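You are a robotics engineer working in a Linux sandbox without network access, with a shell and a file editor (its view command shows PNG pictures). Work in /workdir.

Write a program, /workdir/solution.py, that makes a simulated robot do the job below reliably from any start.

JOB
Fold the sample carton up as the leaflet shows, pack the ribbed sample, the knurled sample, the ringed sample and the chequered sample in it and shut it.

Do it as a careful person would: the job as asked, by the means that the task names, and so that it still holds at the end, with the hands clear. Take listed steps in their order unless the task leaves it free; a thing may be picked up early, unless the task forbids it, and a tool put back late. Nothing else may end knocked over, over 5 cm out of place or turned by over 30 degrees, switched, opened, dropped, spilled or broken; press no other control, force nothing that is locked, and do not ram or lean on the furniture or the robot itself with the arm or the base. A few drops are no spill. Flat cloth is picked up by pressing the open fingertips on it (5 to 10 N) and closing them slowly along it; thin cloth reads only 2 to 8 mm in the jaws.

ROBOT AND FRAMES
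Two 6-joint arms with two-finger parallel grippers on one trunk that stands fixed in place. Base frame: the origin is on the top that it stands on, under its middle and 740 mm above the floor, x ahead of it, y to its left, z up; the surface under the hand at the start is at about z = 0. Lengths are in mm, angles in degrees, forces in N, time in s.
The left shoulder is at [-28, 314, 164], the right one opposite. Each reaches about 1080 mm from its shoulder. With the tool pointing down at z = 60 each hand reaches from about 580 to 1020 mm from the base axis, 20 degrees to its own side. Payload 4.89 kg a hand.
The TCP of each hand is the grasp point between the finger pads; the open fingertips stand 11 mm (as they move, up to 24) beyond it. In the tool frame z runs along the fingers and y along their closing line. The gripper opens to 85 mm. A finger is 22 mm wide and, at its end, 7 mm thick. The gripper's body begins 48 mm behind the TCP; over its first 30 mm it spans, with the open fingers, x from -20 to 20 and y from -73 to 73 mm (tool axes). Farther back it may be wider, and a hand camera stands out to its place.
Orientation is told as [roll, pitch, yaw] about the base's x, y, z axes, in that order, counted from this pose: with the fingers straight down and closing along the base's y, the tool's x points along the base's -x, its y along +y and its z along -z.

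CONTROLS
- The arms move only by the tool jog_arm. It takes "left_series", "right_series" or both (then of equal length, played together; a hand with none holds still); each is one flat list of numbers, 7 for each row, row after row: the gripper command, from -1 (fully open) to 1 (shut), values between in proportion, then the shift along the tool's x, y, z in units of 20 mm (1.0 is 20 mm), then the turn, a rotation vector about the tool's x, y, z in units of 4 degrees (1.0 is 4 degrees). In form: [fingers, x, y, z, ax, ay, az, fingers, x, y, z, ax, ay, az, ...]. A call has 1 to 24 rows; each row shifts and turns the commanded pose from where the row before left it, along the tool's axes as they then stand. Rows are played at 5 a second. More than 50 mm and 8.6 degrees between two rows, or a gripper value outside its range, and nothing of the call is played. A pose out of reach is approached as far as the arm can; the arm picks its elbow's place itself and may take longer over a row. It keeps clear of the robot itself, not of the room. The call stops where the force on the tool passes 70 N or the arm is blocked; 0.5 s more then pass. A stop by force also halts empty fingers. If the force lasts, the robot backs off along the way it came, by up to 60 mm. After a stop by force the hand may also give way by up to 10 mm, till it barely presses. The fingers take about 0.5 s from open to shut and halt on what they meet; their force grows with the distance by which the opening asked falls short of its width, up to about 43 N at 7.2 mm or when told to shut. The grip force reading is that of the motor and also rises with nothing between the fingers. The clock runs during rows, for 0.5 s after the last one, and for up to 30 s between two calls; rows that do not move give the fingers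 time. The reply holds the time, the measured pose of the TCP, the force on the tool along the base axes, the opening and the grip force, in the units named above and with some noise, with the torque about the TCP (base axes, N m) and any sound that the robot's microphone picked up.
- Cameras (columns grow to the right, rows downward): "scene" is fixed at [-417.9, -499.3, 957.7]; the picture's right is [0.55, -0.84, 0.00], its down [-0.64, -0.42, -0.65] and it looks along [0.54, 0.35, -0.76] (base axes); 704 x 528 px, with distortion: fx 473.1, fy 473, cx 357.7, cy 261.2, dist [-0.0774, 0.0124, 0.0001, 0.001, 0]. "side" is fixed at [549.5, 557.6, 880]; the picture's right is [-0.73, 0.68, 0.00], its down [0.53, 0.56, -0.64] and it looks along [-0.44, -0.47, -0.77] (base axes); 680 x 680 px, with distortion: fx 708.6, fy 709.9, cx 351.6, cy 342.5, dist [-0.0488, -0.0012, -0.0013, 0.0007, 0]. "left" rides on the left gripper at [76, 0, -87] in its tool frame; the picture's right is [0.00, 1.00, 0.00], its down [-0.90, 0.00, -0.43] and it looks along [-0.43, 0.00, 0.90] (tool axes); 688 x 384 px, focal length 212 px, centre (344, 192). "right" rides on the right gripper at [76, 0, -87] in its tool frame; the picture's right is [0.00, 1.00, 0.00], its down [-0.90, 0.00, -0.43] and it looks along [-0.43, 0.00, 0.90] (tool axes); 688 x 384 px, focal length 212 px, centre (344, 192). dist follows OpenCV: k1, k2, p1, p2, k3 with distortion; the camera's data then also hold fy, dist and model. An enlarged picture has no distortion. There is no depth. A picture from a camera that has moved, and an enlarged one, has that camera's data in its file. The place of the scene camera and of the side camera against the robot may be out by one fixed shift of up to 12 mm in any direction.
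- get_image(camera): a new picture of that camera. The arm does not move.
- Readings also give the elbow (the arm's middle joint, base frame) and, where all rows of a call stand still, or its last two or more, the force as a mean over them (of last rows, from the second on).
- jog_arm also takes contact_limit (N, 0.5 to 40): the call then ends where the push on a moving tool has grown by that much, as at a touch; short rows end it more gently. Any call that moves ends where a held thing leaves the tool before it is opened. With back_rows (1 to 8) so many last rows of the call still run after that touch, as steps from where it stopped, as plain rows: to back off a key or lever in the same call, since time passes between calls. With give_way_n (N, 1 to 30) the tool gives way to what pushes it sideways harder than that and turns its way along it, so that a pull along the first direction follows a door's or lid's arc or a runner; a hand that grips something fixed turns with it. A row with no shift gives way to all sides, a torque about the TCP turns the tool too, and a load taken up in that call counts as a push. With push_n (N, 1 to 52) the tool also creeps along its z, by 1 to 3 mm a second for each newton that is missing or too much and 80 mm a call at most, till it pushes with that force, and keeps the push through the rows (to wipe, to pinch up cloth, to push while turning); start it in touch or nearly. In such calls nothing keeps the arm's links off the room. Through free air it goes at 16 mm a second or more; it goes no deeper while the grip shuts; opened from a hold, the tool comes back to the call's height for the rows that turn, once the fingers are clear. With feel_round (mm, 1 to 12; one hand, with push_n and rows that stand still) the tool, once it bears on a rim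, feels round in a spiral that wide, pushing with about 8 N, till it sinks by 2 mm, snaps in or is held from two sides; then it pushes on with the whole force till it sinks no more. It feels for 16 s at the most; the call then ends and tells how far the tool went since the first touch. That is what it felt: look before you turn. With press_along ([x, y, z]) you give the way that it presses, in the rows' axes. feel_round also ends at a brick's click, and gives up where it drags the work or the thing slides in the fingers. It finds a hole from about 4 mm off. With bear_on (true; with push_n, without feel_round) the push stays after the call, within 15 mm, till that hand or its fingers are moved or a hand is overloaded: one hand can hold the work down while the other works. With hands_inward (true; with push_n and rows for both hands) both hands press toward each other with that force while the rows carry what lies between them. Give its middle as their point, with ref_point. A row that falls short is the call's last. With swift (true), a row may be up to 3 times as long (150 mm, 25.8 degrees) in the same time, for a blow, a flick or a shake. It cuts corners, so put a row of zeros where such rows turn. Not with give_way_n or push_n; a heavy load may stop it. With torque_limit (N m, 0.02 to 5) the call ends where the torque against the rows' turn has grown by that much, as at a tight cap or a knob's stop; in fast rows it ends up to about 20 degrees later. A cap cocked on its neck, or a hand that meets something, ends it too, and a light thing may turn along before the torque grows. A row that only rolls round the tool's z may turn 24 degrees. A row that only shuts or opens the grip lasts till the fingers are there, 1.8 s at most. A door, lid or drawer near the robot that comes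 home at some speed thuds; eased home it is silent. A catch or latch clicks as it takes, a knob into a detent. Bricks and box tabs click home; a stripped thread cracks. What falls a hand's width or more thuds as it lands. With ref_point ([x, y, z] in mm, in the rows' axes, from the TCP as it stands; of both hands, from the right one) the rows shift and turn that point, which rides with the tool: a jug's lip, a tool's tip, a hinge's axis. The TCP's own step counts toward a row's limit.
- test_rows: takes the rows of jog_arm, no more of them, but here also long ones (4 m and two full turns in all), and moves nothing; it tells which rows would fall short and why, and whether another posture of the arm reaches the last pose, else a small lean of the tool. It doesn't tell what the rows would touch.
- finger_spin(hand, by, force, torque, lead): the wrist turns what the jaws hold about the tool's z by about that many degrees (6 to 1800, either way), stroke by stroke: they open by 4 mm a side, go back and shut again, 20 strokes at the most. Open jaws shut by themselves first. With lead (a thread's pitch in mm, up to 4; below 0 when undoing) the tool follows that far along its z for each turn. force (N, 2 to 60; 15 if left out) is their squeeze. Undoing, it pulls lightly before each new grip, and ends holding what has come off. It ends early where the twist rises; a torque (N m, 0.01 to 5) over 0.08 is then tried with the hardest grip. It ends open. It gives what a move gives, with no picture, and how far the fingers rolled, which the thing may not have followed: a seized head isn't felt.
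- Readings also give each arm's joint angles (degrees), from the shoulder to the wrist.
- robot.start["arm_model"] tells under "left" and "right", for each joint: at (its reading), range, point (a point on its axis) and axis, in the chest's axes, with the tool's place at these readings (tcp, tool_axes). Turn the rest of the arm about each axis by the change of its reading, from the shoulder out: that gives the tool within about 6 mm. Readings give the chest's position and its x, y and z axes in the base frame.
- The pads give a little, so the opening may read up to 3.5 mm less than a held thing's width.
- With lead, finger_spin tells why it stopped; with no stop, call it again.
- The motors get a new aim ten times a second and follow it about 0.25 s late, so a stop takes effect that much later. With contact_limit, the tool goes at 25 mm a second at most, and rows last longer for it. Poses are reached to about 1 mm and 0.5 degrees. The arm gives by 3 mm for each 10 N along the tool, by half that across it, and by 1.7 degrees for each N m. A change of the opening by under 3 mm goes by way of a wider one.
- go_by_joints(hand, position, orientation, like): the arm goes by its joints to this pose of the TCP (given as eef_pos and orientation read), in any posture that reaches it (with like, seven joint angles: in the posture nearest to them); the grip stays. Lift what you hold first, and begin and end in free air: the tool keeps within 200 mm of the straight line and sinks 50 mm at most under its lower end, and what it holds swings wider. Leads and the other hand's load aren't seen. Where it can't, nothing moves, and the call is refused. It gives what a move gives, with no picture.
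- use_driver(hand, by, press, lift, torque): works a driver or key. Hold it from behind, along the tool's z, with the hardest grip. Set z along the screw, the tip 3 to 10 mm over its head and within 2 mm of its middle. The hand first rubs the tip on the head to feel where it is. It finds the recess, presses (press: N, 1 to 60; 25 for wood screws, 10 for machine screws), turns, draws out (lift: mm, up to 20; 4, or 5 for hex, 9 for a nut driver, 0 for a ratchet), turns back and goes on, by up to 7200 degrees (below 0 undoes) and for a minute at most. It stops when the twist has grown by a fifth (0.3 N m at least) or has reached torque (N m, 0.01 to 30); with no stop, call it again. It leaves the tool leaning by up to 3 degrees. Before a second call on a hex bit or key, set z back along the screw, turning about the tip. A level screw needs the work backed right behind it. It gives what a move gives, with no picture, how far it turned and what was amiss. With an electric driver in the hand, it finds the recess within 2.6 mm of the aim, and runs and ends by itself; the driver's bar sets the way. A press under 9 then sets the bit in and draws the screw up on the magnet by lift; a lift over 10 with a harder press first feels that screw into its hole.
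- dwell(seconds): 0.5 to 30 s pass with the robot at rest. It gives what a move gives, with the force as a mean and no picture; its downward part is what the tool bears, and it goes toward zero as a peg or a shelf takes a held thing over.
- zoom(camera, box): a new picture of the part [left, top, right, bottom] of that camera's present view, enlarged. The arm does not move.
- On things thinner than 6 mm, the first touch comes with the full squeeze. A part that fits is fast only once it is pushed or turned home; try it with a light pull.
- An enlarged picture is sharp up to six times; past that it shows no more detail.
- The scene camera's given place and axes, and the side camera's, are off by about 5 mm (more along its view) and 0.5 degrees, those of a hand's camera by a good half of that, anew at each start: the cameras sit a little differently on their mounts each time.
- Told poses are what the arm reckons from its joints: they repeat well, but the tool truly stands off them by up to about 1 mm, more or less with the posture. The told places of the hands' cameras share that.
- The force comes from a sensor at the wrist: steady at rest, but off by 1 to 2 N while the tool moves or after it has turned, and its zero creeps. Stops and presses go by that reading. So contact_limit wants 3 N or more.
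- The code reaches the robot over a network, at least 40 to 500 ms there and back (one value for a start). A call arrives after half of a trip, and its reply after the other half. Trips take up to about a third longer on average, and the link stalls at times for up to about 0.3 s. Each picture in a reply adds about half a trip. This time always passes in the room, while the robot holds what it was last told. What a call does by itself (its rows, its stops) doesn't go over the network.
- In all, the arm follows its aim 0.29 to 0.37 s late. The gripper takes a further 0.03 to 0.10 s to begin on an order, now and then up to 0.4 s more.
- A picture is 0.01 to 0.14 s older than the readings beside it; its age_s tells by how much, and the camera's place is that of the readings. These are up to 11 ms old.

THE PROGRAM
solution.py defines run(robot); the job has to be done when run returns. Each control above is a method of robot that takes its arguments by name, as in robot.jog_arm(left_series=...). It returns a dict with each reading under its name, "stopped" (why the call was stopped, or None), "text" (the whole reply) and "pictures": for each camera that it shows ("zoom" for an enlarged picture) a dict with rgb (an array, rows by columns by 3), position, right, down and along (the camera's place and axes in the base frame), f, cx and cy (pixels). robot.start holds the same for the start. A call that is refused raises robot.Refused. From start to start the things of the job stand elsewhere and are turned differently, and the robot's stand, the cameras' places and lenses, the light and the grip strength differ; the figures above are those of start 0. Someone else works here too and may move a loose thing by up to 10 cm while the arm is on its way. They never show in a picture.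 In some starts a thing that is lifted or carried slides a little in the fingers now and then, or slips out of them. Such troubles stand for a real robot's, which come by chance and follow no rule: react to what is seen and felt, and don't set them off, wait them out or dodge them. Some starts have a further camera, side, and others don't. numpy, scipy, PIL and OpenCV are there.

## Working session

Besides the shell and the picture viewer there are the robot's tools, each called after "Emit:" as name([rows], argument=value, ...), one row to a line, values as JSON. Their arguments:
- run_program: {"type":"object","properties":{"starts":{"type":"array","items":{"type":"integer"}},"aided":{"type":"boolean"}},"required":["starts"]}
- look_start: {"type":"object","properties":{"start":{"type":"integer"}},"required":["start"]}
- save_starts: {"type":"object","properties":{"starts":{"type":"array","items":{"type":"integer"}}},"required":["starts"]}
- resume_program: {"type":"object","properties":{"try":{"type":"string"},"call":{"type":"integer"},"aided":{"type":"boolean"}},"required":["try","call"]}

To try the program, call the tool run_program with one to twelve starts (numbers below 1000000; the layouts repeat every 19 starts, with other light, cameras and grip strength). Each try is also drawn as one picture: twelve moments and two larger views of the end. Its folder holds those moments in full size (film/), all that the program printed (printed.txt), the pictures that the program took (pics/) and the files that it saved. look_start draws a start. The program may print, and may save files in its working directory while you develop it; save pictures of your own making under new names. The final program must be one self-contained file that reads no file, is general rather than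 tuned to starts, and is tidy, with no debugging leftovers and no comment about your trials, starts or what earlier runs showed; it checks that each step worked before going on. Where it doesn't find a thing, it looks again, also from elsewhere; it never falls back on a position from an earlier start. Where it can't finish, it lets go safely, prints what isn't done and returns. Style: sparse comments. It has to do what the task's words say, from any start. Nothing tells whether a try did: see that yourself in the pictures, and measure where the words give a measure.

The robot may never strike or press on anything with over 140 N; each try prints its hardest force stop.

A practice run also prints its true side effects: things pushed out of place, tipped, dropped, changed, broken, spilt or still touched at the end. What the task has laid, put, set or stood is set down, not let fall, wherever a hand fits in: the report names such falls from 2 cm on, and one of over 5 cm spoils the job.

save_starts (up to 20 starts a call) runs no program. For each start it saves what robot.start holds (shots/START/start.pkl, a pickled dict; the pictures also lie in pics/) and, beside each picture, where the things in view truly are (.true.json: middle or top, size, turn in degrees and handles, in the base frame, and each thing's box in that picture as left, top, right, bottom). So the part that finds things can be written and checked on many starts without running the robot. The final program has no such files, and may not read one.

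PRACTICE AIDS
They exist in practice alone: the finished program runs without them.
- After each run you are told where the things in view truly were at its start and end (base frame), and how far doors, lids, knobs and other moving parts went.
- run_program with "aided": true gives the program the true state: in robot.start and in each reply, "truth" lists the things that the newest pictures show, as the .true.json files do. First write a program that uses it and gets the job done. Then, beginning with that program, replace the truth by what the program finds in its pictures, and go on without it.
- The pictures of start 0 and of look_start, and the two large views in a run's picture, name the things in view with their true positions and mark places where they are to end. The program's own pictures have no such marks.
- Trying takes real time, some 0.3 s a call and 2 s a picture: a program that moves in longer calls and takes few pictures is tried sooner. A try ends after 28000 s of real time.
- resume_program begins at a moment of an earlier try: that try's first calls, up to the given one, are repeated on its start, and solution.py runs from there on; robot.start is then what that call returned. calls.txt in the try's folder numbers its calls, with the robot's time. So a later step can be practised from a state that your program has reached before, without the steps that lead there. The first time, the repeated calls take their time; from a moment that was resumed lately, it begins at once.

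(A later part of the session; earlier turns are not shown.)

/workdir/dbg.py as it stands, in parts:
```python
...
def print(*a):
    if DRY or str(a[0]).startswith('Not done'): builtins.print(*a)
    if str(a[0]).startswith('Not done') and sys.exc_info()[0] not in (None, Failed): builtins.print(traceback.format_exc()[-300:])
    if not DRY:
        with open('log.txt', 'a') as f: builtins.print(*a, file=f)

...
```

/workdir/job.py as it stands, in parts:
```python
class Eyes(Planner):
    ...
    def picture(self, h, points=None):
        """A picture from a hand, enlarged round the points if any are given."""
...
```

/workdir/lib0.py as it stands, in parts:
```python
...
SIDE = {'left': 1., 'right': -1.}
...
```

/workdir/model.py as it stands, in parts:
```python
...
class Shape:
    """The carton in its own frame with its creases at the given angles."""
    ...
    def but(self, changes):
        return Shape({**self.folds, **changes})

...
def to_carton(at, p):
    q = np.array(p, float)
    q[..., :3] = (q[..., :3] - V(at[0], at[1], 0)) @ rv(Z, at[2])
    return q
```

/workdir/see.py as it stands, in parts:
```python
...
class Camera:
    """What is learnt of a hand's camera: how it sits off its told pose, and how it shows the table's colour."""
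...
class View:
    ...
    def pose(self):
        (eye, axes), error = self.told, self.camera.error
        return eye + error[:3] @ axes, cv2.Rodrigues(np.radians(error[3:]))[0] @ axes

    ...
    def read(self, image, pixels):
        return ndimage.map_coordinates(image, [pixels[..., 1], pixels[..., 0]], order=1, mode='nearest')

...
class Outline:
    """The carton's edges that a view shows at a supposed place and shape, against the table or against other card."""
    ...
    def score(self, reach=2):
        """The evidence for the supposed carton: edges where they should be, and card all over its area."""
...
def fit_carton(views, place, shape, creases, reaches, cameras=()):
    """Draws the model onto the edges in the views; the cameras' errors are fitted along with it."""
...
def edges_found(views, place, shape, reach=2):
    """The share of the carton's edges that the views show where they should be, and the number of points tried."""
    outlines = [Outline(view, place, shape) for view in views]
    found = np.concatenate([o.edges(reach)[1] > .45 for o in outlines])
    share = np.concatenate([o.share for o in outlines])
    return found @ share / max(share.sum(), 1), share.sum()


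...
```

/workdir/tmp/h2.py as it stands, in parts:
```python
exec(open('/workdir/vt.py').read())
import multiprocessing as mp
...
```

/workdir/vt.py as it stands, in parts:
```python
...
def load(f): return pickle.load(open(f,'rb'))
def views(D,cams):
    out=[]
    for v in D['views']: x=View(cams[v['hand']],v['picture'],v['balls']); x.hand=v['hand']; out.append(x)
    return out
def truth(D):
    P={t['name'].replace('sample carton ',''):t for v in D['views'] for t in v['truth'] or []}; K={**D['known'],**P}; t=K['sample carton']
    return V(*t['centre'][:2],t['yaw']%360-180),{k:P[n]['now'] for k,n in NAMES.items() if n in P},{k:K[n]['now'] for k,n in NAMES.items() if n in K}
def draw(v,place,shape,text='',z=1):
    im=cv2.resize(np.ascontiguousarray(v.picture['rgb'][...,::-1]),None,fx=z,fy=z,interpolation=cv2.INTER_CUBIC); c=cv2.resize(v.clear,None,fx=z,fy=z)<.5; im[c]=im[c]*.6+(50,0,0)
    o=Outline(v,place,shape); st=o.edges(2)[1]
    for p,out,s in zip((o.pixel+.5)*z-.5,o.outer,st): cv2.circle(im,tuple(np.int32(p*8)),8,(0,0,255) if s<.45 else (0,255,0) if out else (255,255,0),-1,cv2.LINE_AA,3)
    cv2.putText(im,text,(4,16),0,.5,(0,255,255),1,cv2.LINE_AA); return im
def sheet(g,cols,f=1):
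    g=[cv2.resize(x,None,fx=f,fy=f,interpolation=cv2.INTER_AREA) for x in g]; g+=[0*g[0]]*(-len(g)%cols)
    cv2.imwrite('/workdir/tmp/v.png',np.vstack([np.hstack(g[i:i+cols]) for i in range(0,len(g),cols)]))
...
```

Emit:
run_program(starts=[67,68,69,70,71,72,73,74,75,76,77,78], aided=true)

```text
start 67: the program ran to its end; ended at 1495 s after 675 calls; force stops 4, the hardest at 81 N; side effects: none; picture: runs/063_start67/film.png
truly, at the start (base frame, mm): sample carton middle [80.0, 219.0, 2.0], turned 178.0 degrees; ribbed sample middle [272.0, -268.0, 16.0], turned 96.0 degrees; sample carton inside top [80.0, 217.0, 3.0], turned 178.0 degrees; knurled sample middle [196.0, -272.0, 16.0], turned 91.0 degrees; ringed sample middle [120.0, -276.0, 16.0], turned 95.0 degrees; chequered sample middle [44.0, -281.0, 16.0], turned 92.0 degrees; sample carton leaflet middle [443.0, 68.0, 133.0], turned -72.0 degrees; sample carton left lid wing middle [169.0, -7.0, 2.0], turned to 0.0 degrees (shut 90.0, open 0.0); sample carton left back ear middle [183.0, 103.0, 2.0], turned to 0.0 degrees (shut 90.0, open 0.0); sample board middle [160.0, -274.0, 4.0], turned 93.0 degrees; sample carton lid middle [72.0, 0.0, 2.0], turned to 0.0 degrees (shut 90.0, open 0.0); sample carton lid flap middle [68.0, -103.0, 2.0], turned to 0.0 degrees (shut 90.0, open 0.0)
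truly, at the end (base frame, mm): sample carton middle [61.0, 173.0, 2.0], turned -126.0 degrees; ribbed sample middle [47.0, 127.0, 12.0], turned -127.0 degrees; sample carton inside top [62.0, 172.0, 3.0], turned -126.0 degrees; knurled sample middle [22.0, 185.0, 12.0], turned -36.0 degrees; ringed sample middle [88.0, 205.0, 12.0], turned 55.0 degrees; chequered sample middle [116.0, 149.0, 12.0], turned 145.0 degrees; sample carton left lid wing middle [218.0, 158.0, 112.0], turned to 81.4 degrees (shut 90.0, open 0.0); sample carton lid flap middle [220.0, 57.0, 183.0], turned to -72.1 degrees (shut 90.0, open 0.0); sample carton lid middle [185.0, 82.0, 104.0], turned to 47.1 degrees (shut 90.0, open 0.0); sample carton right lid wing middle [125.0, 31.0, 112.0], turned to 90.1 degrees (shut 90.0, open 0.0); sample carton left back ear middle [161.0, 166.0, 27.0], turned to 86.0 degrees (shut 90.0, open 0.0); sample carton left side middle [109.0, 239.0, 27.0], turned to 89.2 degrees (shut 90.0, open 0.0); sample carton wall top middle [-7.0, 222.0, 53.0], turned to 88.3 degrees (shut 90.0, open 0.0); sample carton back wall middle [149.0, 108.0, 13.0], turned to 27.4 degrees (shut 90.0, open 0.0); sample carton right back ear middle [98.0, 80.0, 27.0], turned to 86.3 degrees (shut 90.0, open 0.0); sample carton inner wall middle [-3.0, 220.0, 28.0], turned to 90.8 degrees (shut 90.0, open 0.0)
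truly, parts that move: sample carton left lid wing turns from 90 (shut) to 0 (open) degrees: 0 at the start, 0 to 156.3 on the way, 81.4 at the end; sample carton left back ear turns from 90 (shut) to 0 (open) degrees: 0 at the start, -28 to 155.9 on the way, 86 at the end; sample carton lid turns from 90 (shut) to 0 (open) degrees: 0 at the start, -18.4 to 94.7 on the way, 47.1 at the end; sample carton lid flap turns from 90 (shut) to 0 (open) degrees: 0 at the start, -137.9 to 103 on the way, -72.1 at the end; sample carton left side turns from 90 (shut) to 0 (open) degrees: -0 at the start, -0 to 146.9 on the way, 89.2 at the end; sample carton left front ear turns from 90 (shut) to 0 (open) degrees: -0 at the start, -28.1 to 155.6 on the way, 89.6 at the end; sample carton back wall turns from 90 (shut) to 0 (open) degrees: -0 at the start, -1.7 to 90.2 on the way, 27.4 at the end; sample carton right back ear turns from 90 (shut) to 0 (open) degrees: 0 at the start, -28.7 to 156.4 on the way, 86.3 at the end
Not done: shut the lid. Reason: the card does not stay folded.

start 68: the program ran to its end; ended at 1240 s after 506 calls; force stops 0; side effects: none; picture: runs/063_start68/film.png
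truly, at the start (base frame, mm): sample carton middle [110.0, 233.0, 2.0], turned 167.0 degrees; ribbed sample middle [389.0, -324.0, 16.0], turned 64.0 degrees; sample carton inside top [109.0, 231.0, 3.0], turned 167.0 degrees; knurled sample middle [322.0, -287.0, 16.0], turned 59.0 degrees; ringed sample middle [256.0, -250.0, 16.0], turned 63.0 degrees; chequered sample middle [189.0, -213.0, 16.0], turned 59.0 degrees; sample carton leaflet middle [443.0, 93.0, 133.0], turned -88.0 degrees; sample board middle [291.0, -269.0, 4.0], turned 61.0 degrees
truly, at the end (base frame, mm): sample carton middle [149.0, 109.0, 2.0], turned -150.0 degrees; ribbed sample middle [184.0, 129.0, 12.0], turned -150.0 degrees; sample carton inside top [150.0, 107.0, 3.0], turned -150.0 degrees; knurled sample middle [184.0, 69.0, 12.0], turned 120.0 degrees; ringed sample middle [118.0, 81.0, 12.0], turned 30.0 degrees; chequered sample middle [118.0, 139.0, 12.0], turned -60.0 degrees; sample carton lid middle [153.0, 103.0, 50.0], turned to 93.8 degrees (shut 90.0, open 0.0); sample carton left lid wing middle [218.0, 143.0, 31.0], turned to 90.6 degrees (shut 90.0, open 0.0); sample carton left side middle [220.0, 149.0, 27.0], turned to 89.9 degrees (shut 90.0, open 0.0); sample carton left back ear middle [237.0, 63.0, 27.0], turned to 89.5 degrees (shut 90.0, open 0.0); sample carton wall top middle [108.0, 181.0, 53.0], turned to 84.8 degrees (shut 90.0, open 0.0); sample carton back wall middle [193.0, 33.0, 27.0], turned to 87.6 degrees (shut 90.0, open 0.0); sample carton left front ear middle [153.0, 207.0, 27.0], turned to 89.6 degrees (shut 90.0, open 0.0); sample carton lid flap middle [112.0, 174.0, 27.0], turned to 85.9 degrees (shut 90.0, open 0.0); sample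 carton inner wall middle [110.0, 178.0, 28.0], turned to 94.4 degrees (shut 90.0, open 0.0); sample carton front wall middle [106.0, 184.0, 27.0], turned to 89.5 degrees (shut 90.0, open 0.0)
truly, parts that move: sample carton left side turns from 90 (shut) to 0 (open) degrees: -0 at the start, -0 to 146.7 on the way, 89.9 at the end; sample carton left back ear turns from 90 (shut) to 0 (open) degrees: 0 at the start, -27.9 to 155.2 on the way, 89.5 at the end; sample carton left front ear turns from 90 (shut) to 0 (open) degrees: -0 at the start, -27.9 to 155.7 on the way, 89.6 at the end; sample carton back wall turns from 90 (shut) to 0 (open) degrees: -0 at the start, -1.3 to 90.5 on the way, 87.6 at the end; sample carton front wall turns from 90 (shut) to 0 (open) degrees: -0 at the start, -0 to 90.5 on the way, 89.5 at the end; sample carton right back ear turns from 90 (shut) to 0 (open) degrees: 0 at the start, -27.9 to 153.4 on the way, 89.6 at the end; sample carton right side turns from 90 (shut) to 0 (open) degrees: -0 at the start, -0 to 146.5 on the way, 89.5 at the end; sample carton lid turns from 90 (shut) to 0 (open) degrees: 0 at the start, -0.8 to 93.8 on the way, 93.8 at the end

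start 69: the program ran to its end; ended at 1164 s after 569 calls; force stops 0; side effects: none; picture: runs/063_start69/film.png
truly, at the start (base frame, mm): sample carton middle [72.0, 182.0, 2.0], turned 168.0 degrees; ribbed sample middle [172.0, -270.0, 16.0], turned -99.0 degrees; sample carton inside top [72.0, 180.0, 3.0], turned 168.0 degrees; knurled sample middle [247.0, -284.0, 16.0], turned -103.0 degrees; ringed sample middle [321.0, -299.0, 16.0], turned -99.0 degrees; chequered sample middle [396.0, -314.0, 16.0], turned -103.0 degrees; sample carton leaflet middle [492.0, 83.0, 133.0], turned -75.0 degrees; sample board middle [282.0, -291.0, 4.0], turned -101.0 degrees; sample carton left back ear middle [153.0, 50.0, 2.0], turned to 0.0 degrees (shut 90.0, open 0.0); sample carton left lid wing middle [119.0, -56.0, 2.0], turned to 0.0 degrees (shut 90.0, open 0.0); sample carton left side middle [177.0, 159.0, 2.0], turned to -0.0 degrees (shut 90.0, open 0.0)
truly, at the end (base frame, mm): sample carton middle [223.0, 108.0, 2.0], turned -167.0 degrees; sample carton inside top [224.0, 107.0, 3.0], turned -167.0 degrees; ringed sample middle [186.0, 91.0, 12.0], turned 13.0 degrees; chequered sample middle [203.0, 151.0, 12.0], turned 13.0 degrees; sample carton lid middle [225.0, 101.0, 52.0], turned to 92.9 degrees (shut 90.0, open 0.0); sample carton left lid wing middle [299.0, 122.0, 32.0], turned to 90.6 degrees (shut 90.0, open 0.0); sample carton left side middle [303.0, 127.0, 27.0], turned to 89.8 degrees (shut 90.0, open 0.0); sample carton left back ear middle [294.0, 39.0, 27.0], turned to 89.4 degrees (shut 90.0, open 0.0); sample carton wall top middle [204.0, 190.0, 53.0], turned to 80.8 degrees (shut 90.0, open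 0.0); sample carton back wall middle [243.0, 23.0, 27.0], turned to 87.5 degrees (shut 90.0, open 0.0); sample carton left front ear middle [255.0, 201.0, 27.0], turned to 89.6 degrees (shut 90.0, open 0.0); sample carton lid flap middle [206.0, 182.0, 30.0], turned to 86.8 degrees (shut 90.0, open 0.0); sample carton inner wall middle [205.0, 186.0, 28.0], turned to 98.3 degrees (shut 90.0, open 0.0); sample carton right back ear middle [191.0, 15.0, 27.0], turned to 89.4 degrees (shut 90.0, open 0.0); sample carton front wall middle [204.0, 193.0, 27.0], turned to 89.5 degrees (shut 90.0, open 0.0); sample carton right lid wing middle [150.0, 87.0, 32.0], turned to 92.2 degrees (shut 90.0, open 0.0)
truly, parts that move: sample carton left back ear turns from 90 (shut) to 0 (open) degrees: 0 at the start, -27.9 to 155 on the way, 89.4 at the end; sample carton left lid wing turns from 90 (shut) to 0 (open) degrees: 0 at the start, 0 to 157.7 on the way, 90.6 at the end; sample carton left side turns from 90 (shut) to 0 (open) degrees: -0 at the start, -0 to 146.6 on the way, 89.8 at the end; sample carton left front ear turns from 90 (shut) to 0 (open) degrees: -0 at the start, -27.9 to 155.8 on the way, 89.6 at the end; sample carton front wall turns from 90 (shut) to 0 (open) degrees: -0 at the start, -0 to 90.5 on the way, 89.5 at the end; sample carton wall top turns from 90 (shut) to 0 (open) degrees: -0 at the start, -0 to 80.9 on the way, 80.8 at the end; sample carton back wall turns from 90 (shut) to 0 (open) degrees: -0 at the start, -1.7 to 90.5 on the way, 87.5 at the end; sample carton right side turns from 90 (shut) to 0 (open) degrees: -0 at the start, -0 to 146.9 on the way, 89.3 at the end

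start 70: the program ran to its end; ended at 1360 s after 606 calls; force stops 0; side effects: none; picture: runs/063_start70/film.png
truly, at the start (base frame, mm): sample carton middle [37.0, 165.0, 2.0], turned 172.0 degrees; ribbed sample middle [307.0, -293.0, 17.0], turned 66.0 degrees; sample carton inside top [37.0, 164.0, 3.0], turned 172.0 degrees; knurled sample middle [239.0, -259.0, 17.0], turned 61.0 degrees; ringed sample middle [171.0, -225.0, 17.0], turned 65.0 degrees; chequered sample middle [103.0, -192.0, 17.0], turned 62.0 degrees; sample carton leaflet middle [390.0, 105.0, 133.0], turned -97.0 degrees
truly, at the end (base frame, mm): sample carton middle [57.0, 186.0, 2.0], turned -143.0 degrees; ribbed sample middle [29.0, 153.0, 12.0], turned -143.0 degrees; sample carton inside top [58.0, 185.0, 3.0], turned -143.0 degrees; knurled sample middle [101.0, 145.0, 12.0], turned 37.0 degrees; ringed sample middle [87.0, 211.0, 12.0], turned 38.0 degrees; chequered sample middle [26.0, 210.0, 12.0], turned -143.0 degrees; sample carton left lid wing middle [243.0, 66.0, 69.0], turned to 90.7 degrees (shut 90.0, open 0.0); sample carton left back ear middle [151.0, 150.0, 27.0], turned to 86.5 degrees (shut 90.0, open 0.0); sample carton lid middle [183.0, 18.0, 49.0], turned to -2.9 degrees (shut 90.0, open 0.0); sample carton left side middle [123.0, 235.0, 27.0], turned to 89.9 degrees (shut 90.0, open 0.0); sample carton back wall middle [123.0, 98.0, 11.0], turned to 22.8 degrees (shut 90.0, open 0.0); sample carton right back ear middle [66.0, 86.0, 27.0], turned to 85.1 degrees (shut 90.0, open 0.0); sample carton right lid wing middle [120.0, -25.0, 69.0], turned to 92.6 degrees (shut 90.0, open 0.0); sample carton lid flap middle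 [232.0, -48.0, 97.0], turned to 54.5 degrees (shut 90.0, open 0.0); sample carton wall top middle [7.0, 253.0, 53.0], turned to 86.3 degrees (shut 90.0, open 0.0); sample carton right side middle [-8.0, 137.0, 27.0], turned to 89.8 degrees (shut 90.0, open 0.0)
truly, parts that move: sample carton left front ear turns from 90 (shut) to 0 (open) degrees: 0 at the start, -27.9 to 152.8 on the way, 89.6 at the end; sample carton left side turns from 90 (shut) to 0 (open) degrees: -0 at the start, -0 to 146.7 on the way, 89.9 at the end; sample carton left back ear turns from 90 (shut) to 0 (open) degrees: 0 at the start, -27.9 to 156.4 on the way, 86.5 at the end; sample carton back wall turns from 90 (shut) to 0 (open) degrees: -0 at the start, -1.3 to 36 on the way, 22.8 at the end; sample carton front wall turns from 90 (shut) to 0 (open) degrees: 0 at the start, 0 to 90.5 on the way, 89.5 at the end; sample carton right side turns from 90 (shut) to 0 (open) degrees: -0 at the start, -0 to 146.7 on the way, 89.8 at the end; sample carton wall top turns from 90 (shut) to 0 (open) degrees: 0 at the start, 0 to 86.6 on the way, 86.3 at the end; sample carton left lid wing turns from 90 (shut) to 0 (open) degrees: -0 at the start, -0.1 to 157.3 on the way, 90.7 at the end
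Not done: shut the lid. Reason: the card does not stay folded.

start 71: the program ran to its end; ended at 1302 s after 543 calls; force stops 0; side effects: none; picture: runs/063_start71/film.png
truly, at the start (base frame, mm): sample carton middle [15.0, 216.0, 2.0], turned 173.0 degrees; ribbed sample middle [41.0, -248.0, 16.0], turned -79.0 degrees; sample carton inside top [15.0, 214.0, 3.0], turned 173.0 degrees; knurled sample middle [116.0, -237.0, 16.0], turned -84.0 degrees; ringed sample middle [191.0, -226.0, 16.0], turned -80.0 degrees; chequered sample middle [266.0, -215.0, 16.0], turned -83.0 degrees; sample carton leaflet middle [437.0, 119.0, 133.0], turned -100.0 degrees
truly, at the end (base frame, mm): sample carton middle [223.0, 116.0, 2.0], turned -172.0 degrees; ribbed sample middle [185.0, 100.0, 12.0], turned -171.0 degrees; sample carton inside top [223.0, 115.0, 3.0], turned -172.0 degrees; knurled sample middle [265.0, 125.0, 12.0], turned 8.0 degrees; ringed sample middle [242.0, 69.0, 12.0], turned -82.0 degrees; chequered sample middle [207.0, 157.0, 12.0], turned 98.0 degrees; sample carton lid middle [224.0, 109.0, 51.0], turned to 93.6 degrees (shut 90.0, open 0.0); sample carton left lid wing middle [299.0, 124.0, 31.0], turned to 90.9 degrees (shut 90.0, open 0.0); sample carton left side middle [303.0, 128.0, 27.0], turned to 89.9 degrees (shut 90.0, open 0.0); sample carton leaflet middle [438.0, 119.0, 133.0], turned -100.0 degrees; sample carton left back ear middle [287.0, 42.0, 27.0], turned to 89.5 degrees (shut 90.0, open 0.0); sample carton wall top middle [210.0, 199.0, 53.0], turned to 90.7 degrees (shut 90.0, open 0.0); sample carton back wall middle [236.0, 30.0, 27.0], turned to 87.6 degrees (shut 90.0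, open 0.0); sample carton left front ear middle [262.0, 207.0, 27.0], turned to 89.6 degrees (shut 90.0, open 0.0); sample carton lid flap middle [212.0, 191.0, 28.0], turned to 86.1 degrees (shut 90.0, open 0.0); sample carton inner wall middle [211.0, 195.0, 27.0], turned to 88.5 degrees (shut 90.0, open 0.0)
truly, parts that move: sample carton left side turns from 90 (shut) to 0 (open) degrees: -0 at the start, -0 to 146.5 on the way, 89.9 at the end; sample carton left front ear turns from 90 (shut) to 0 (open) degrees: -0 at the start, -27.9 to 154.4 on the way, 89.6 at the end; sample carton left back ear turns from 90 (shut) to 0 (open) degrees: 0 at the start, -27.9 to 155 on the way, 89.5 at the end; sample carton back wall turns from 90 (shut) to 0 (open) degrees: -0 at the start, -5.5 to 90.5 on the way, 87.6 at the end; sample carton lid turns from 90 (shut) to 0 (open) degrees: -0 at the start, -2.5 to 93.6 on the way, 93.6 at the end; sample carton left lid wing turns from 90 (shut) to 0 (open) degrees: 0 at the start, 0 to 156.9 on the way, 90.9 at the end; sample carton right back ear turns from 90 (shut) to 0 (open) degrees: 0 at the start, -27.9 to 155.9 on the way, 89.5 at the end; sample carton right side turns from 90 (shut) to 0 (open) degrees: -0 at the start, -0 to 146.8 on the way, 89.4 at the end

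start 72: the program ran to its end; ended at 1378 s after 653 calls; force stops 0; side effects: none; picture: runs/063_start72/film.png
truly, at the start (base frame, mm): sample carton middle [171.0, 216.0, 2.0], turned -168.0 degrees; ribbed sample middle [342.0, -255.0, 16.0], turned 89.0 degrees; sample carton inside top [171.0, 215.0, 3.0], turned -168.0 degrees; knurled sample middle [267.0, -250.0, 16.0], turned 84.0 degrees; ringed sample middle [191.0, -245.0, 16.0], turned 88.0 degrees; chequered sample middle [115.0, -241.0, 16.0], turned 85.0 degrees; sample carton leaflet middle [426.0, 121.0, 133.0], turned -77.0 degrees; sample carton left lid wing middle [312.0, 19.0, 2.0], turned to 0.0 degrees (shut 90.0, open 0.0); sample carton left back ear middle [299.0, 129.0, 2.0], turned to 0.0 degrees (shut 90.0, open 0.0); sample carton left side middle [276.0, 239.0, 2.0], turned to -0.0 degrees (shut 90.0, open 0.0); sample carton lid middle [217.0, 2.0, 2.0], turned to 0.0 degrees (shut 90.0, open 0.0); sample carton back wall middle [194.0, 106.0, 2.0], turned to -0.0 degrees (shut 90.0, open 0.0); sample carton lid flap middle [238.0, -98.0, 2.0], turned to 0.0 degrees (shut 90.0, open 0.0)
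truly, at the end (base frame, mm): sample carton middle [124.0, 124.0, 2.0], turned -138.0 degrees; ribbed sample middle [153.0, 152.0, 12.0], turned -139.0 degrees; sample carton inside top [125.0, 123.0, 3.0], turned -138.0 degrees; knurled sample middle [167.0, 93.0, 12.0], turned 132.0 degrees; ringed sample middle [86.0, 150.0, 12.0], turned 42.0 degrees; sample carton lid middle [128.0, 119.0, 50.0], turned to 93.8 degrees (shut 90.0, open 0.0); sample carton left lid wing middle [184.0, 172.0, 31.0], turned to 90.4 degrees (shut 90.0, open 0.0); sample carton left side middle [185.0, 179.0, 27.0], turned to 89.7 degrees (shut 90.0, open 0.0); sample carton left back ear middle [219.0, 97.0, 27.0], turned to 89.4 degrees (shut 90.0, open 0.0); sample carton wall top middle [68.0, 187.0, 53.0], turned to 83.6 degrees (shut 90.0, open 0.0); sample carton back wall middle [182.0, 59.0, 27.0], turned to 87.6 degrees (shut 90.0, open 0.0); sample carton lid flap middle [74.0, 181.0, 27.0], turned to 85.8 degrees (shut 90.0, open 0.0); sample carton inner wall middle [71.0, 184.0, 28.0], turned to 95.7 degrees (shut 90.0, open 0.0); sample carton right back ear middle [139.0, 27.0, 27.0], turned to 89.4 degrees (shut 90.0, open 0.0); sample carton front wall middle [66.0, 189.0, 27.0], turned to 89.5 degrees (shut 90.0, open 0.0); sample carton right lid wing middle [69.0, 71.0, 31.0], turned to 91.8 degrees (shut 90.0, open 0.0)
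truly, parts that move: sample carton left lid wing turns from 90 (shut) to 0 (open) degrees: 0 at the start, 0 to 157.7 on the way, 90.4 at the end; sample carton left back ear turns from 90 (shut) to 0 (open) degrees: 0 at the start, -31.6 to 154.6 on the way, 89.4 at the end; sample carton left side turns from 90 (shut) to 0 (open) degrees: -0 at the start, -0 to 147.7 on the way, 89.7 at the end; sample carton lid turns from 90 (shut) to 0 (open) degrees: 0 at the start, -0.8 to 93.8 on the way, 93.8 at the end; sample carton back wall turns from 90 (shut) to 0 (open) degrees: -0 at the start, -0.9 to 90.5 on the way, 87.6 at the end; sample carton lid flap turns from 90 (shut) to 0 (open) degrees: 0 at the start, 0 to 102 on the way, 85.8 at the end; sample carton front wall turns from 90 (shut) to 0 (open) degrees: -0 at the start, -0 to 90.5 on the way, 89.5 at the end; sample carton right side turns from 90 (shut) to 0 (open) degrees: -0 at the start, -0 to 146.2 on the way, 89.6 at the end
Not done: shut the lid. Reason: the card does not stay folded.

start 73: the program ran to its end; ended at 1349 s after 546 calls; force stops 0; side effects: none; picture: runs/063_start73/film.png
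truly, at the start (base frame, mm): sample carton middle [102.0, 204.0, 2.0], turned -169.0 degrees; ribbed sample middle [4.0, -246.0, 16.0], turned -85.0 degrees; sample carton inside top [102.0, 202.0, 3.0], turned -169.0 degrees; knurled sample middle [80.0, -243.0, 16.0], turned -90.0 degrees; ringed sample middle [156.0, -239.0, 16.0], turned -85.0 degrees; chequered sample middle [232.0, -236.0, 16.0], turned -89.0 degrees; sample carton leaflet middle [453.0, 14.0, 133.0], turned -99.0 degrees; sample carton left lid wing middle [240.0, 5.0, 2.0], turned to 0.0 degrees (shut 90.0, open 0.0); sample carton left back ear middle [228.0, 115.0, 2.0], turned to 0.0 degrees (shut 90.0, open 0.0)
truly, at the end (base frame, mm): sample carton middle [266.0, 141.0, 2.0], turned 174.0 degrees; ribbed sample middle [306.0, 138.0, 12.0], turned 174.0 degrees; sample carton inside top [265.0, 139.0, 3.0], turned 174.0 degrees; knurled sample middle [271.0, 89.0, 12.0], turned 83.0 degrees; ringed sample middle [223.0, 137.0, 12.0], turned -97.0 degrees; chequered sample middle [260.0, 187.0, 12.0], turned 174.0 degrees; sample carton lid middle [265.0, 134.0, 50.0], turned to 94.0 degrees (shut 90.0, open 0.0); sample carton left lid wing middle [341.0, 128.0, 30.0], turned to 90.3 degrees (shut 90.0, open 0.0); sample carton left side middle [347.0, 132.0, 27.0], turned to 89.9 degrees (shut 90.0, open 0.0); sample carton left back ear middle [309.0, 52.0, 27.0], turned to 89.5 degrees (shut 90.0, open 0.0); sample carton leaflet middle [453.0, 14.0, 133.0], turned -99.0 degrees; sample carton wall top middle [275.0, 224.0, 53.0], turned to 85.1 degrees (shut 90.0, open 0.0); sample carton back wall middle [256.0, 54.0, 27.0], turned to 87.6 degrees (shut 90.0, open 0.0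); sample carton left front ear middle [327.0, 218.0, 27.0], turned to 89.6 degrees (shut 90.0, open 0.0); sample carton lid flap middle [274.0, 216.0, 27.0], turned to 85.7 degrees (shut 90.0, open 0.0); sample carton inner wall middle [275.0, 220.0, 28.0], turned to 94.0 degrees (shut 90.0, open 0.0)
truly, parts that move: sample carton left lid wing turns from 90 (shut) to 0 (open) degrees: 0 at the start, 0 to 156.5 on the way, 90.3 at the end; sample carton left back ear turns from 90 (shut) to 0 (open) degrees: 0 at the start, -19.4 to 156.7 on the way, 89.5 at the end; sample carton left side turns from 90 (shut) to 0 (open) degrees: -0 at the start, -0 to 143.1 on the way, 89.9 at the end; sample carton back wall turns from 90 (shut) to 0 (open) degrees: -0 at the start, -1.5 to 90.5 on the way, 87.6 at the end; sample carton left front ear turns from 90 (shut) to 0 (open) degrees: -0 at the start, -13.7 to 155.4 on the way, 89.6 at the end; sample carton lid flap turns from 90 (shut) to 0 (open) degrees: 0 at the start, 0 to 100.4 on the way, 85.7 at the end; sample carton right back ear turns from 90 (shut) to 0 (open) degrees: 0 at the start, -27.9 to 132.6 on the way, 89.5 at the end; sample carton right side turns from 90 (shut) to 0 (open) degrees: -0 at the start, -0 to 146.6 on the way, 89.2 at the end

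start 74: the program ran to its end; ended at 1249 s after 543 calls; force stops 0; side effects: none; picture: runs/063_start74/film.png
truly, at the start (base frame, mm): sample carton middle [66.0, 236.0, 2.0], turned -146.0 degrees; ribbed sample middle [186.0, -258.0, 16.0], turned -68.0 degrees; sample carton inside top [67.0, 234.0, 3.0], turned -146.0 degrees; knurled sample middle [257.0, -232.0, 16.0], turned -73.0 degrees; ringed sample middle [329.0, -206.0, 16.0], turned -68.0 degrees; chequered sample middle [400.0, -181.0, 16.0], turned -72.0 degrees; sample carton leaflet middle [465.0, 109.0, 133.0], turned -91.0 degrees
truly, at the end (base frame, mm): sample carton middle [103.0, 132.0, 2.0], turned -132.0 degrees; ribbed sample middle [83.0, 96.0, 12.0], turned -42.0 degrees; sample carton inside top [104.0, 131.0, 3.0], turned -132.0 degrees; knurled sample middle [127.0, 161.0, 12.0], turned -41.0 degrees; ringed sample middle [148.0, 104.0, 12.0], turned 49.0 degrees; chequered sample middle [62.0, 154.0, 12.0], turned 48.0 degrees; sample carton lid middle [108.0, 127.0, 51.0], turned to 93.2 degrees (shut 90.0, open 0.0); sample carton left lid wing middle [158.0, 186.0, 32.0], turned to 90.2 degrees (shut 90.0, open 0.0); sample carton left side middle [158.0, 193.0, 27.0], turned to 89.7 degrees (shut 90.0, open 0.0); sample carton left back ear middle [201.0, 116.0, 27.0], turned to 89.4 degrees (shut 90.0, open 0.0); sample carton wall top middle [41.0, 188.0, 53.0], turned to 81.3 degrees (shut 90.0, open 0.0); sample carton back wall middle [168.0, 73.0, 27.0], turned to 87.6 degrees (shut 90.0, open 0.0); sample carton lid flap middle [47.0, 182.0, 29.0], turned to 86.6 degrees (shut 90.0, open 0.0); sample carton inner wall middle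 [44.0, 185.0, 28.0], turned to 97.8 degrees (shut 90.0, open 0.0); sample carton front wall middle [39.0, 190.0, 27.0], turned to 89.5 degrees (shut 90.0, open 0.0); sample carton right back ear middle [130.0, 37.0, 27.0], turned to 89.5 degrees (shut 90.0, open 0.0)
truly, parts that move: sample carton left back ear turns from 90 (shut) to 0 (open) degrees: 0 at the start, -28.2 to 156 on the way, 89.4 at the end; sample carton back wall turns from 90 (shut) to 0 (open) degrees: -0 at the start, -1.5 to 90.5 on the way, 87.6 at the end; sample carton left side turns from 90 (shut) to 0 (open) degrees: -0 at the start, -0 to 146.9 on the way, 89.7 at the end; sample carton left lid wing turns from 90 (shut) to 0 (open) degrees: 0 at the start, 0 to 156.9 on the way, 90.2 at the end; sample carton lid turns from 90 (shut) to 0 (open) degrees: 0 at the start, -1 to 93.2 on the way, 93.2 at the end; sample carton right back ear turns from 90 (shut) to 0 (open) degrees: 0 at the start, -27.9 to 156 on the way, 89.5 at the end; sample carton right side turns from 90 (shut) to 0 (open) degrees: -0 at the start, -0 to 146.8 on the way, 89.9 at the end; sample carton right lid wing turns from 90 (shut) to 0 (open) degrees: 0 at the start, 0 to 155.7 on the way, 92.1 at the end

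start 75: the program ran to its end; ended at 1503 s after 763 calls; force stops 1, the hardest at 70 N; side effects: none; picture: runs/063_start75/film.png
truly, at the start (base frame, mm): sample carton middle [29.0, 201.0, 2.0], turned -169.0 degrees; ribbed sample middle [42.0, -215.0, 16.0], turned -103.0 degrees; sample carton inside top [29.0, 200.0, 3.0], turned -169.0 degrees; knurled sample middle [115.0, -235.0, 16.0], turned -108.0 degrees; ringed sample middle [188.0, -255.0, 16.0], turned -104.0 degrees; chequered sample middle [262.0, -276.0, 16.0], turned -107.0 degrees; sample carton leaflet middle [450.0, 109.0, 133.0], turned -78.0 degrees; sample carton left lid wing middle [166.0, 1.0, 2.0], turned to 0.0 degrees (shut 90.0, open 0.0); sample carton left back ear middle [155.0, 112.0, 2.0], turned to 0.0 degrees (shut 90.0, open 0.0)
truly, at the end (base frame, mm): sample carton middle [88.0, 148.0, 2.0], turned -131.0 degrees; ribbed sample middle [112.0, 180.0, 12.0], turned 49.0 degrees; sample carton inside top [89.0, 147.0, 3.0], turned -131.0 degrees; knurled sample middle [135.0, 121.0, 12.0], turned 139.0 degrees; chequered sample middle [46.0, 169.0, 12.0], turned -131.0 degrees; sample carton lid middle [93.0, 144.0, 52.0], turned to 92.8 degrees (shut 90.0, open 0.0); sample carton left lid wing middle [141.0, 203.0, 32.0], turned to 93.1 degrees (shut 90.0, open 0.0); sample carton left side middle [141.0, 210.0, 27.0], turned to 89.9 degrees (shut 90.0, open 0.0); sample carton wall top middle [25.0, 203.0, 53.0], turned to 80.2 degrees (shut 90.0, open 0.0); sample carton left back ear middle [186.0, 134.0, 27.0], turned to 89.5 degrees (shut 90.0, open 0.0); sample carton left front ear middle [59.0, 243.0, 27.0], turned to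 89.6 degrees (shut 90.0, open 0.0); sample carton lid flap middle [31.0, 198.0, 30.0], turned to 86.9 degrees (shut 90.0, open 0.0); sample carton back wall middle [154.0, 91.0, 27.0], turned to 87.5 degrees (shut 90.0, open 0.0); sample carton inner wall middle [28.0, 201.0, 29.0], turned to 98.8 degrees (shut 90.0, open 0.0); sample carton front wall middle [22.0, 206.0, 27.0], turned to 89.5 degrees (shut 90.0, open 0.0); sample carton right lid wing middle [40.0, 88.0, 32.0], turned to 90.4 degrees (shut 90.0, open 0.0)
truly, parts that move: sample carton left lid wing turns from 90 (shut) to 0 (open) degrees: 0 at the start, 0 to 157.6 on the way, 93.1 at the end; sample carton left back ear turns from 90 (shut) to 0 (open) degrees: 0 at the start, -27.9 to 155.6 on the way, 89.5 at the end; sample carton left side turns from 90 (shut) to 0 (open) degrees: -0 at the start, -0 to 146.7 on the way, 89.9 at the end; sample carton back wall turns from 90 (shut) to 0 (open) degrees: -0 at the start, -1.5 to 90.5 on the way, 87.5 at the end; sample carton right back ear turns from 90 (shut) to 0 (open) degrees: 0 at the start, -28.9 to 154.5 on the way, 89.4 at the end; sample carton lid turns from 90 (shut) to 0 (open) degrees: 0 at the start, -0.8 to 92.8 on the way, 92.8 at the end; sample carton right side turns from 90 (shut) to 0 (open) degrees: -0 at the start, -0 to 147 on the way, 89.6 at the end; sample carton right lid wing turns from 90 (shut) to 0 (open) degrees: 0 at the start, 0 to 157.5 on the way, 90.4 at the end

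start 76: the program ran to its end; ended at 54 s after 32 calls; force stops 0; side effects: none; picture: runs/063_start76/film.png
truly, at the start (base frame, mm): sample carton middle [20.0, 165.0, 2.0], turned 165.0 degrees; ribbed sample middle [97.0, -279.0, 16.0], turned -62.0 degrees; sample carton inside top [20.0, 164.0, 3.0], turned 165.0 degrees; knurled sample middle [166.0, -246.0, 16.0], turned -67.0 degrees; ringed sample middle [235.0, -214.0, 16.0], turned -63.0 degrees; chequered sample middle [304.0, -182.0, 16.0], turned -67.0 degrees; sample carton leaflet middle [410.0, 188.0, 133.0], turned -100.0 degrees; sample board middle [199.0, -231.0, 4.0], turned -65.0 degrees
truly, at the end (base frame, mm): sample carton middle [20.0, 165.0, 2.0], turned 165.0 degrees; ribbed sample middle [97.0, -279.0, 16.0], turned -62.0 degrees; sample carton inside top [20.0, 164.0, 3.0], turned 165.0 degrees; knurled sample middle [166.0, -246.0, 16.0], turned -67.0 degrees; ringed sample middle [235.0, -214.0, 16.0], turned -63.0 degrees; chequered sample middle [304.0, -182.0, 16.0], turned -67.0 degrees
truly, parts that move: sample carton left front ear turns from 90 (shut) to 0 (open) degrees: -0 at the start, -0 to -0 on the way, -0 at the end; sample carton left side turns from 90 (shut) to 0 (open) degrees: -0 at the start, -0 to -0 on the way, -0 at the end; sample carton inner wall turns from 90 (shut) to 0 (open) degrees: -0 at the start, -0 to -0 on the way, -0 at the end; sample carton wall top turns from 90 (shut) to 0 (open) degrees: -0 at the start, -0 to -0 on the way, -0 at the end; sample carton front wall turns from 90 (shut) to 0 (open) degrees: -0 at the start, -0 to -0 on the way, -0 at the end; sample carton left lid wing turns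 from 90 (shut) to 0 (open) degrees: 0 at the start, 0 to 0 on the way, 0 at the end
Not done: find the carton and the samples; fold up the sides; turn in the ears; raise the front wall; roll the front wall over; crease the flap; crease the wings; raise the back wall; pack the samples; shut the lid. Reason: the blank, the leaflet and the four samples are not all to be seen.

start 77: the program ran to its end; ended at 1389 s after 620 calls; force stops 0; side effects: none; picture: runs/063_start77/film.png
truly, at the start (base frame, mm): sample carton middle [167.0, 182.0, 2.0], turned 150.0 degrees; ribbed sample middle [179.0, -278.0, 16.0], turned -75.0 degrees; sample carton inside top [166.0, 180.0, 3.0], turned 150.0 degrees; knurled sample middle [254.0, -263.0, 16.0], turned -80.0 degrees; ringed sample middle [328.0, -247.0, 16.0], turned -76.0 degrees; chequered sample middle [402.0, -231.0, 16.0], turned -80.0 degrees; sample carton leaflet middle [478.0, 69.0, 133.0], turned -104.0 degrees; sample carton left front ear middle [316.0, 227.0, 2.0], turned to -0.0 degrees (shut 90.0, open 0.0)
truly, at the end (base frame, mm): sample carton middle [213.0, 16.0, 2.0], turned -167.0 degrees; ribbed sample middle [254.0, 27.0, 12.0], turned 15.0 degrees; sample carton inside top [214.0, 15.0, 3.0], turned -167.0 degrees; knurled sample middle [176.0, -2.0, 12.0], turned -77.0 degrees; ringed sample middle [235.0, -31.0, 12.0], turned 13.0 degrees; chequered sample middle [193.0, 58.0, 12.0], turned -77.0 degrees; sample carton lid middle [215.0, 9.0, 49.0], turned to 94.5 degrees (shut 90.0, open 0.0); sample carton left lid wing middle [289.0, 29.0, 29.0], turned to 90.6 degrees (shut 90.0, open 0.0); sample carton left side middle [293.0, 35.0, 27.0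], turned to 89.9 degrees (shut 90.0, open 0.0); sample carton left back ear middle [284.0, -53.0, 27.0], turned to 89.5 degrees (shut 90.0, open 0.0); sample carton back wall middle [233.0, -69.0, 27.0], turned to 87.7 degrees (shut 90.0, open 0.0); sample carton wall top middle [195.0, 98.0, 52.0], turned to 92.9 degrees (shut 90.0, open 0.0); sample carton left front ear middle [246.0, 109.0, 27.0], turned to 89.6 degrees (shut 90.0, open 0.0); sample carton right back ear middle [181.0, -77.0, 27.0], turned to 89.5 degrees (shut 90.0, open 0.0); sample carton lid flap middle [196.0, 90.0, 25.0], turned to 83.7 degrees (shut 90.0, open 0.0); sample carton inner wall middle [195.0, 94.0, 27.0], turned to 87.6 degrees (shut 90.0, open 0.0)
truly, parts that move: sample carton left front ear turns from 90 (shut) to 0 (open) degrees: -0 at the start, -27.9 to 156 on the way, 89.6 at the end; sample carton front wall turns from 90 (shut) to 0 (open) degrees: -0 at the start, -1.1 to 90.5 on the way, 89.5 at the end; sample carton left side turns from 90 (shut) to 0 (open) degrees: -0 at the start, -0 to 146.8 on the way, 89.9 at the end; sample carton wall top turns from 90 (shut) to 0 (open) degrees: -0 at the start, -0.5 to 93.9 on the way, 92.9 at the end; sample carton inner wall turns from 90 (shut) to 0 (open) degrees: -0 at the start, -0 to 109.3 on the way, 87.6 at the end; sample carton right side turns from 90 (shut) to 0 (open) degrees: -0 at the start, -0 to 147.4 on the way, 89.7 at the end; sample carton back wall turns from 90 (shut) to 0 (open) degrees: -0 at the start, -0.4 to 90.5 on the way, 87.7 at the end; sample carton right front ear turns from 90 (shut) to 0 (open) degrees: -0 at the start, -30.7 to 153.3 on the way, 89.6 at the end
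Not done: shut the lid. Reason: the card does not stay folded.

start 78: the program ran to its end; ended at 1478 s after 706 calls; force stops 0; side effects: none; picture: runs/063_start78/film.png
truly, at the start (base frame, mm): sample carton middle [72.0, 180.0, 2.0], turned 156.0 degrees; ribbed sample middle [386.0, -244.0, 16.0], turned 122.0 degrees; sample carton inside top [71.0, 178.0, 3.0], turned 156.0 degrees; knurled sample middle [319.0, -281.0, 16.0], turned 117.0 degrees; ringed sample middle [253.0, -319.0, 16.0], turned 122.0 degrees; chequered sample middle [187.0, -356.0, 16.0], turned 118.0 degrees; sample carton leaflet middle [449.0, 85.0, 133.0], turned -80.0 degrees; sample board middle [288.0, -299.0, 4.0], turned 120.0 degrees; sample carton left side middle [170.0, 137.0, 2.0], turned to -0.0 degrees (shut 90.0, open 0.0); sample carton left back ear middle [125.0, 35.0, 2.0], turned to 0.0 degrees (shut 90.0, open 0.0); sample carton left front ear middle [215.0, 240.0, 2.0], turned to -0.0 degrees (shut 90.0, open 0.0)
truly, at the end (base frame, mm): sample carton middle [116.0, 122.0, 2.0], turned -139.0 degrees; ribbed sample middle [146.0, 150.0, 12.0], turned 131.0 degrees; sample carton inside top [118.0, 121.0, 3.0], turned -139.0 degrees; knurled sample middle [88.0, 88.0, 12.0], turned -140.0 degrees; ringed sample middle [159.0, 88.0, 12.0], turned 41.0 degrees; chequered sample middle [75.0, 151.0, 12.0], turned 40.0 degrees; sample carton lid middle [121.0, 117.0, 52.0], turned to 93.0 degrees (shut 90.0, open 0.0); sample carton left lid wing middle [177.0, 169.0, 32.0], turned to 92.4 degrees (shut 90.0, open 0.0); sample carton left side middle [178.0, 176.0, 27.0], turned to 89.6 degrees (shut 90.0, open 0.0);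 sample carton left back ear middle [211.0, 94.0, 27.0], turned to 89.4 degrees (shut 90.0, open 0.0); sample carton wall top middle [62.0, 186.0, 53.0], turned to 79.0 degrees (shut 90.0, open 0.0); sample carton back wall middle [174.0, 56.0, 27.0], turned to 87.5 degrees (shut 90.0, open 0.0); sample carton lid flap middle [67.0, 179.0, 30.0], turned to 86.7 degrees (shut 90.0, open 0.0); sample carton inner wall middle [64.0, 183.0, 29.0], turned to 100.1 degrees (shut 90.0, open 0.0); sample carton right back ear middle [130.0, 24.0, 27.0], turned to 89.4 degrees (shut 90.0, open 0.0); sample carton front wall middle [60.0, 188.0, 27.0], turned to 89.6 degrees (shut 90.0, open 0.0)
truly, parts that move: sample carton left side turns from 90 (shut) to 0 (open) degrees: -0 at the start, -0 to 147.3 on the way, 89.6 at the end; sample carton left back ear turns from 90 (shut) to 0 (open) degrees: 0 at the start, -29.8 to 155.5 on the way, 89.4 at the end; sample carton left front ear turns from 90 (shut) to 0 (open) degrees: -0 at the start, -29.8 to 152.7 on the way, 89.6 at the end; sample carton front wall turns from 90 (shut) to 0 (open) degrees: -0 at the start, -0 to 90.5 on the way, 89.6 at the end; sample carton wall top turns from 90 (shut) to 0 (open) degrees: -0 at the start, -0 to 80.3 on the way, 79 at the end; sample carton inner wall turns from 90 (shut) to 0 (open) degrees: -0 at the start, -0 to 110 on the way, 100.1 at the end; sample carton back wall turns from 90 (shut) to 0 (open) degrees: -0 at the start, -1.8 to 90.5 on the way, 87.5 at the end; sample carton right side turns from 90 (shut) to 0 (open) degrees: -0 at the start, -0 to 146.6 on the way, 89.3 at the end
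Not done: shut the lid. Reason: the card does not stay folded.
```

```bash
cd /workdir; for i in 68 69 71 72 73 74 75 77 78; do echo "== $i"; awk '/> shut_lid/{f=1} f' runs/063_start$i/log.txt | grep " look \|again" | sed -E 's/ Fmax.*//; s/moved \[[^]]*\]//; s/ +/ /g' | cut -c1-130 | head -6; done; cut -c1-130 runs/063_start76/log.txt | head
```

```text
== 68
[506 t1239] look r 0.97 [149.7 108.3 29.4] err [ 0.7 -0.7 -0.6] bw=88/88 lid=88/94 lf=63/86
== 69
[527 t1081] look r 1.00 [223.7 106. 12.8] err [ 0.7 -1. -0.2] bw=89/88 lid=86/93 lf=62/87
[548 t1122] look r 1.00 [224.4 104.7 12.6] err [ 1.4 -5.3 -0.4] bw=94/88 lid=82/93 lf=62/87
[569 t1164] look r 1.00 [223.4 109.2 12.6] err [ 0.4 1.2 -0.4] bw=87/88 lid=88/93 lf=59/87
== 71
[543 t1301] look r 0.86 [222.2 115.6 8.4] err [-0.8 -0.4 0.4] wt=80/91 iw=100/88 bw=85/88 lid=91/94 lf=48/86
== 72
[538 t1137] look l 0.99 [127. 122.4 41.3] err [ 5. -4.6 0.3] bw=93/88 lid=82/93 lf=63/87
[561 t1185] look l 0.98 [127.3 122.1 41.3] err [ 4.3 -3.9 0.3] bw=92/88 lid=82/94 lf=63/86
[584 t1233] look l 0.99 [127.6 121.3 41.5] err [ 4.6 -4.7 0.5] bw=92/88 lid=82/94 lf=63/86
[607 t1281] look l 0.93 [129.8 118.9 41.4] err [ 6.8 -6.1 0.4] bw=96/88 lid=79/94 lf=61/86
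[630 t1329] look l 0.93 [129.6 118.7 41.4] err [ 6.6 -6.3 -0.6] bw=96/88 lid=80/94 lf=60/86
[653 t1377] look l 0.99 [128.3 120. 41.5] err [ 4.3 -4. -0.5] bw=93/88 lid=82/94 lf=62/86
== 73
[546 t1348] look r 0.97 [265.6 140.4 -6.6] err [-0.4 -0.6 -0.6] bw=87/88 lid=88/94 lf=63/86
== 74
[520 t1198] look l 0.91 [106.9 130.2 47.9] err [ 3.9 -1.8 -0.1] bw=92/88 lid=83/93 lf=63/87
[543 t1249] look l 0.97 [103. 133. 48.] err [-0. 1. 0.] bw=87/88 lid=88/93 lf=63/87
== 75
[730 t1433] look l 0.99 [ 90.9 144.9 48.7] err [ 1.9 -3.1 -0.3] bw=92/88 lid=82/93 lf=65/87
[753 t1481] look l 1.00 [ 91.8 144.3 48.8] err [ 3.8 -3.7 -0.2] bw=94/88 lid=79/93 lf=66/87
Trying again: the carton is not where it was
[763 t1503] look l 0.98 [ 86.4 149.4 48.8] err [-1.6 1.4 -0.2] bw=87/88 lid=89/93 lf=62/87
== 77
[510 t1145] look r 0.99 [211.5 10.4 13.6] err [ 0.5 -6.6 -0.4] wt=80/92 iw=100/88 bw=93/88 lid=82/93 lf=63/86
[532 t1194] look r 0.99 [212.4 8.6 13.1] err [ 0.4 -6.4 0.1] wt=80/92 iw=100/88 bw=93/88 lid=82/94 lf=63/85
[554 t1243] look r 1.00 [212.6 8.5 12.9] err [-0.4 -6.5 -0.1] wt=80/92 iw=100/88 bw=93/88 lid=83/94 lf=61/85
[576 t1292] look r 0.99 [212.9 8.8 13. ] err [-0.1 -7.2 -0. ] wt=80/92 iw=100/88 bw=92/88 lid=82/94 lf=62/85
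[598 t1340] look r 0.93 [214.1 6. 12.9] err [ 1.1 -10. -0.1] wt=80/92 iw=100/88 bw=96/88 lid=80/94 lf=60/85
[620 t1389] look r 0.99 [213.4 9.3 12.9] err [ 0.4 -6.7 -0.1] wt=80/93 iw=100/88 bw=93/88 lid=82/94 lf=61/84
== 78
[591 t1240] look l 0.99 [116.4 123.3 39.8] err [ 2.4 -2.7 -0.2] bw=92/88 lid=82/92 lf=64/87
[614 t1287] look l 0.99 [116.6 122.7 40.1] err [ 2.6 -3.3 0.1] bw=92/88 lid=82/92 lf=63/87
[637 t1335] look l 0.98 [118.3 120.3 40.4] err [ 2.3 -2.7 0.4] bw=92/88 lid=83/93 lf=63/87
[660 t1382] look l 0.99 [117.8 120.7 40.3] err [ 1.8 -3.3 0.3] bw=92/88 lid=82/93 lf=63/87
[683 t1429] look l 0.99 [119.3 119.4 40.5] err [ 2.3 -2.6 0.5] bw=92/88 lid=83/93 lf=63/87
[706 t1478] look l 0.99 [119.2 118.9 40.7] err [ 3.2 -3.1 -0.3] bw=92/88 lid=82/93 lf=63/87
[10 t15] stock False [[500, 0, 0]] cpu 0
[16 t22] stock False [[500, 0, 0]] cpu 1
[24 t37] stock False [[500, 0, 0]] cpu 1
[32 t52] stock False [[500, 0, 0]] cpu 2
Not done: find the carton and the samples; fold up the sides; turn in the ears; raise the front wall; roll the front wall over; cr
END 32 
```

```bash
cd /workdir; cat > tmp/s1.py <<'E'
exec(open('/workdir/vt.py').read())
g=[]
for f in ('77/d510','72/d538'):
    D=load(f'runs/063_start{f}_look.pkl'); cams={h:Camera() for h in SIDE}
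    for h,(e,t) in D['cams'].items(): cams[h].error,cams[h].table=e,t
    v=views(D,cams)[0]; tp,tf,kf=truth(D); q,p,folds=D['more']['result']
    shut=Shape(D['folds']).but(dict(back=87.6,lid=93.5,flap=86)); p2,_=fit_carton([v],D['place'],shut,[],(18,10,5,3,2))
    print(f,D['place'],tp,p2,edges_found([v],p2,shut),Outline(v,p2,shut).score(),Outline(v,p,Shape(folds)).score(),edges_found([v],p,Shape(folds)), to_carton(tp,v.pose[0]))
    g+=[np.ascontiguousarray(x[:,150:540]) for x in (v.picture['rgb'][...,::-1],draw(v,p,Shape(folds),'fit'),draw(v,p2,shut,'shut'))]
sheet(g,3)
E
python3 tmp/s1.py
```

```text
77/d510 [212.7  14.3  13.6] [211.  17.  14.] [213.4  16.7  13.5] (np.float64(0.9005052059391996), np.float64(221.45958449382152)) 1559.7098906609483 1678.2470430648968 (np.float64(0.9931474749265725), np.float64(287.6701286717126)) [ -1.3 -26.1 329.5]
72/d538 [125.2 125.5  41.4] [122. 127.  41.] [123.3 126.7  41.2] (np.float64(0.9456992082669708), np.float64(218.39305588101155)) 1723.0606880408927 1774.174304436306 (np.float64(0.9926159544179756), np.float64(293.82780115423145)) [ -0.5 -22.6 322.5]
```

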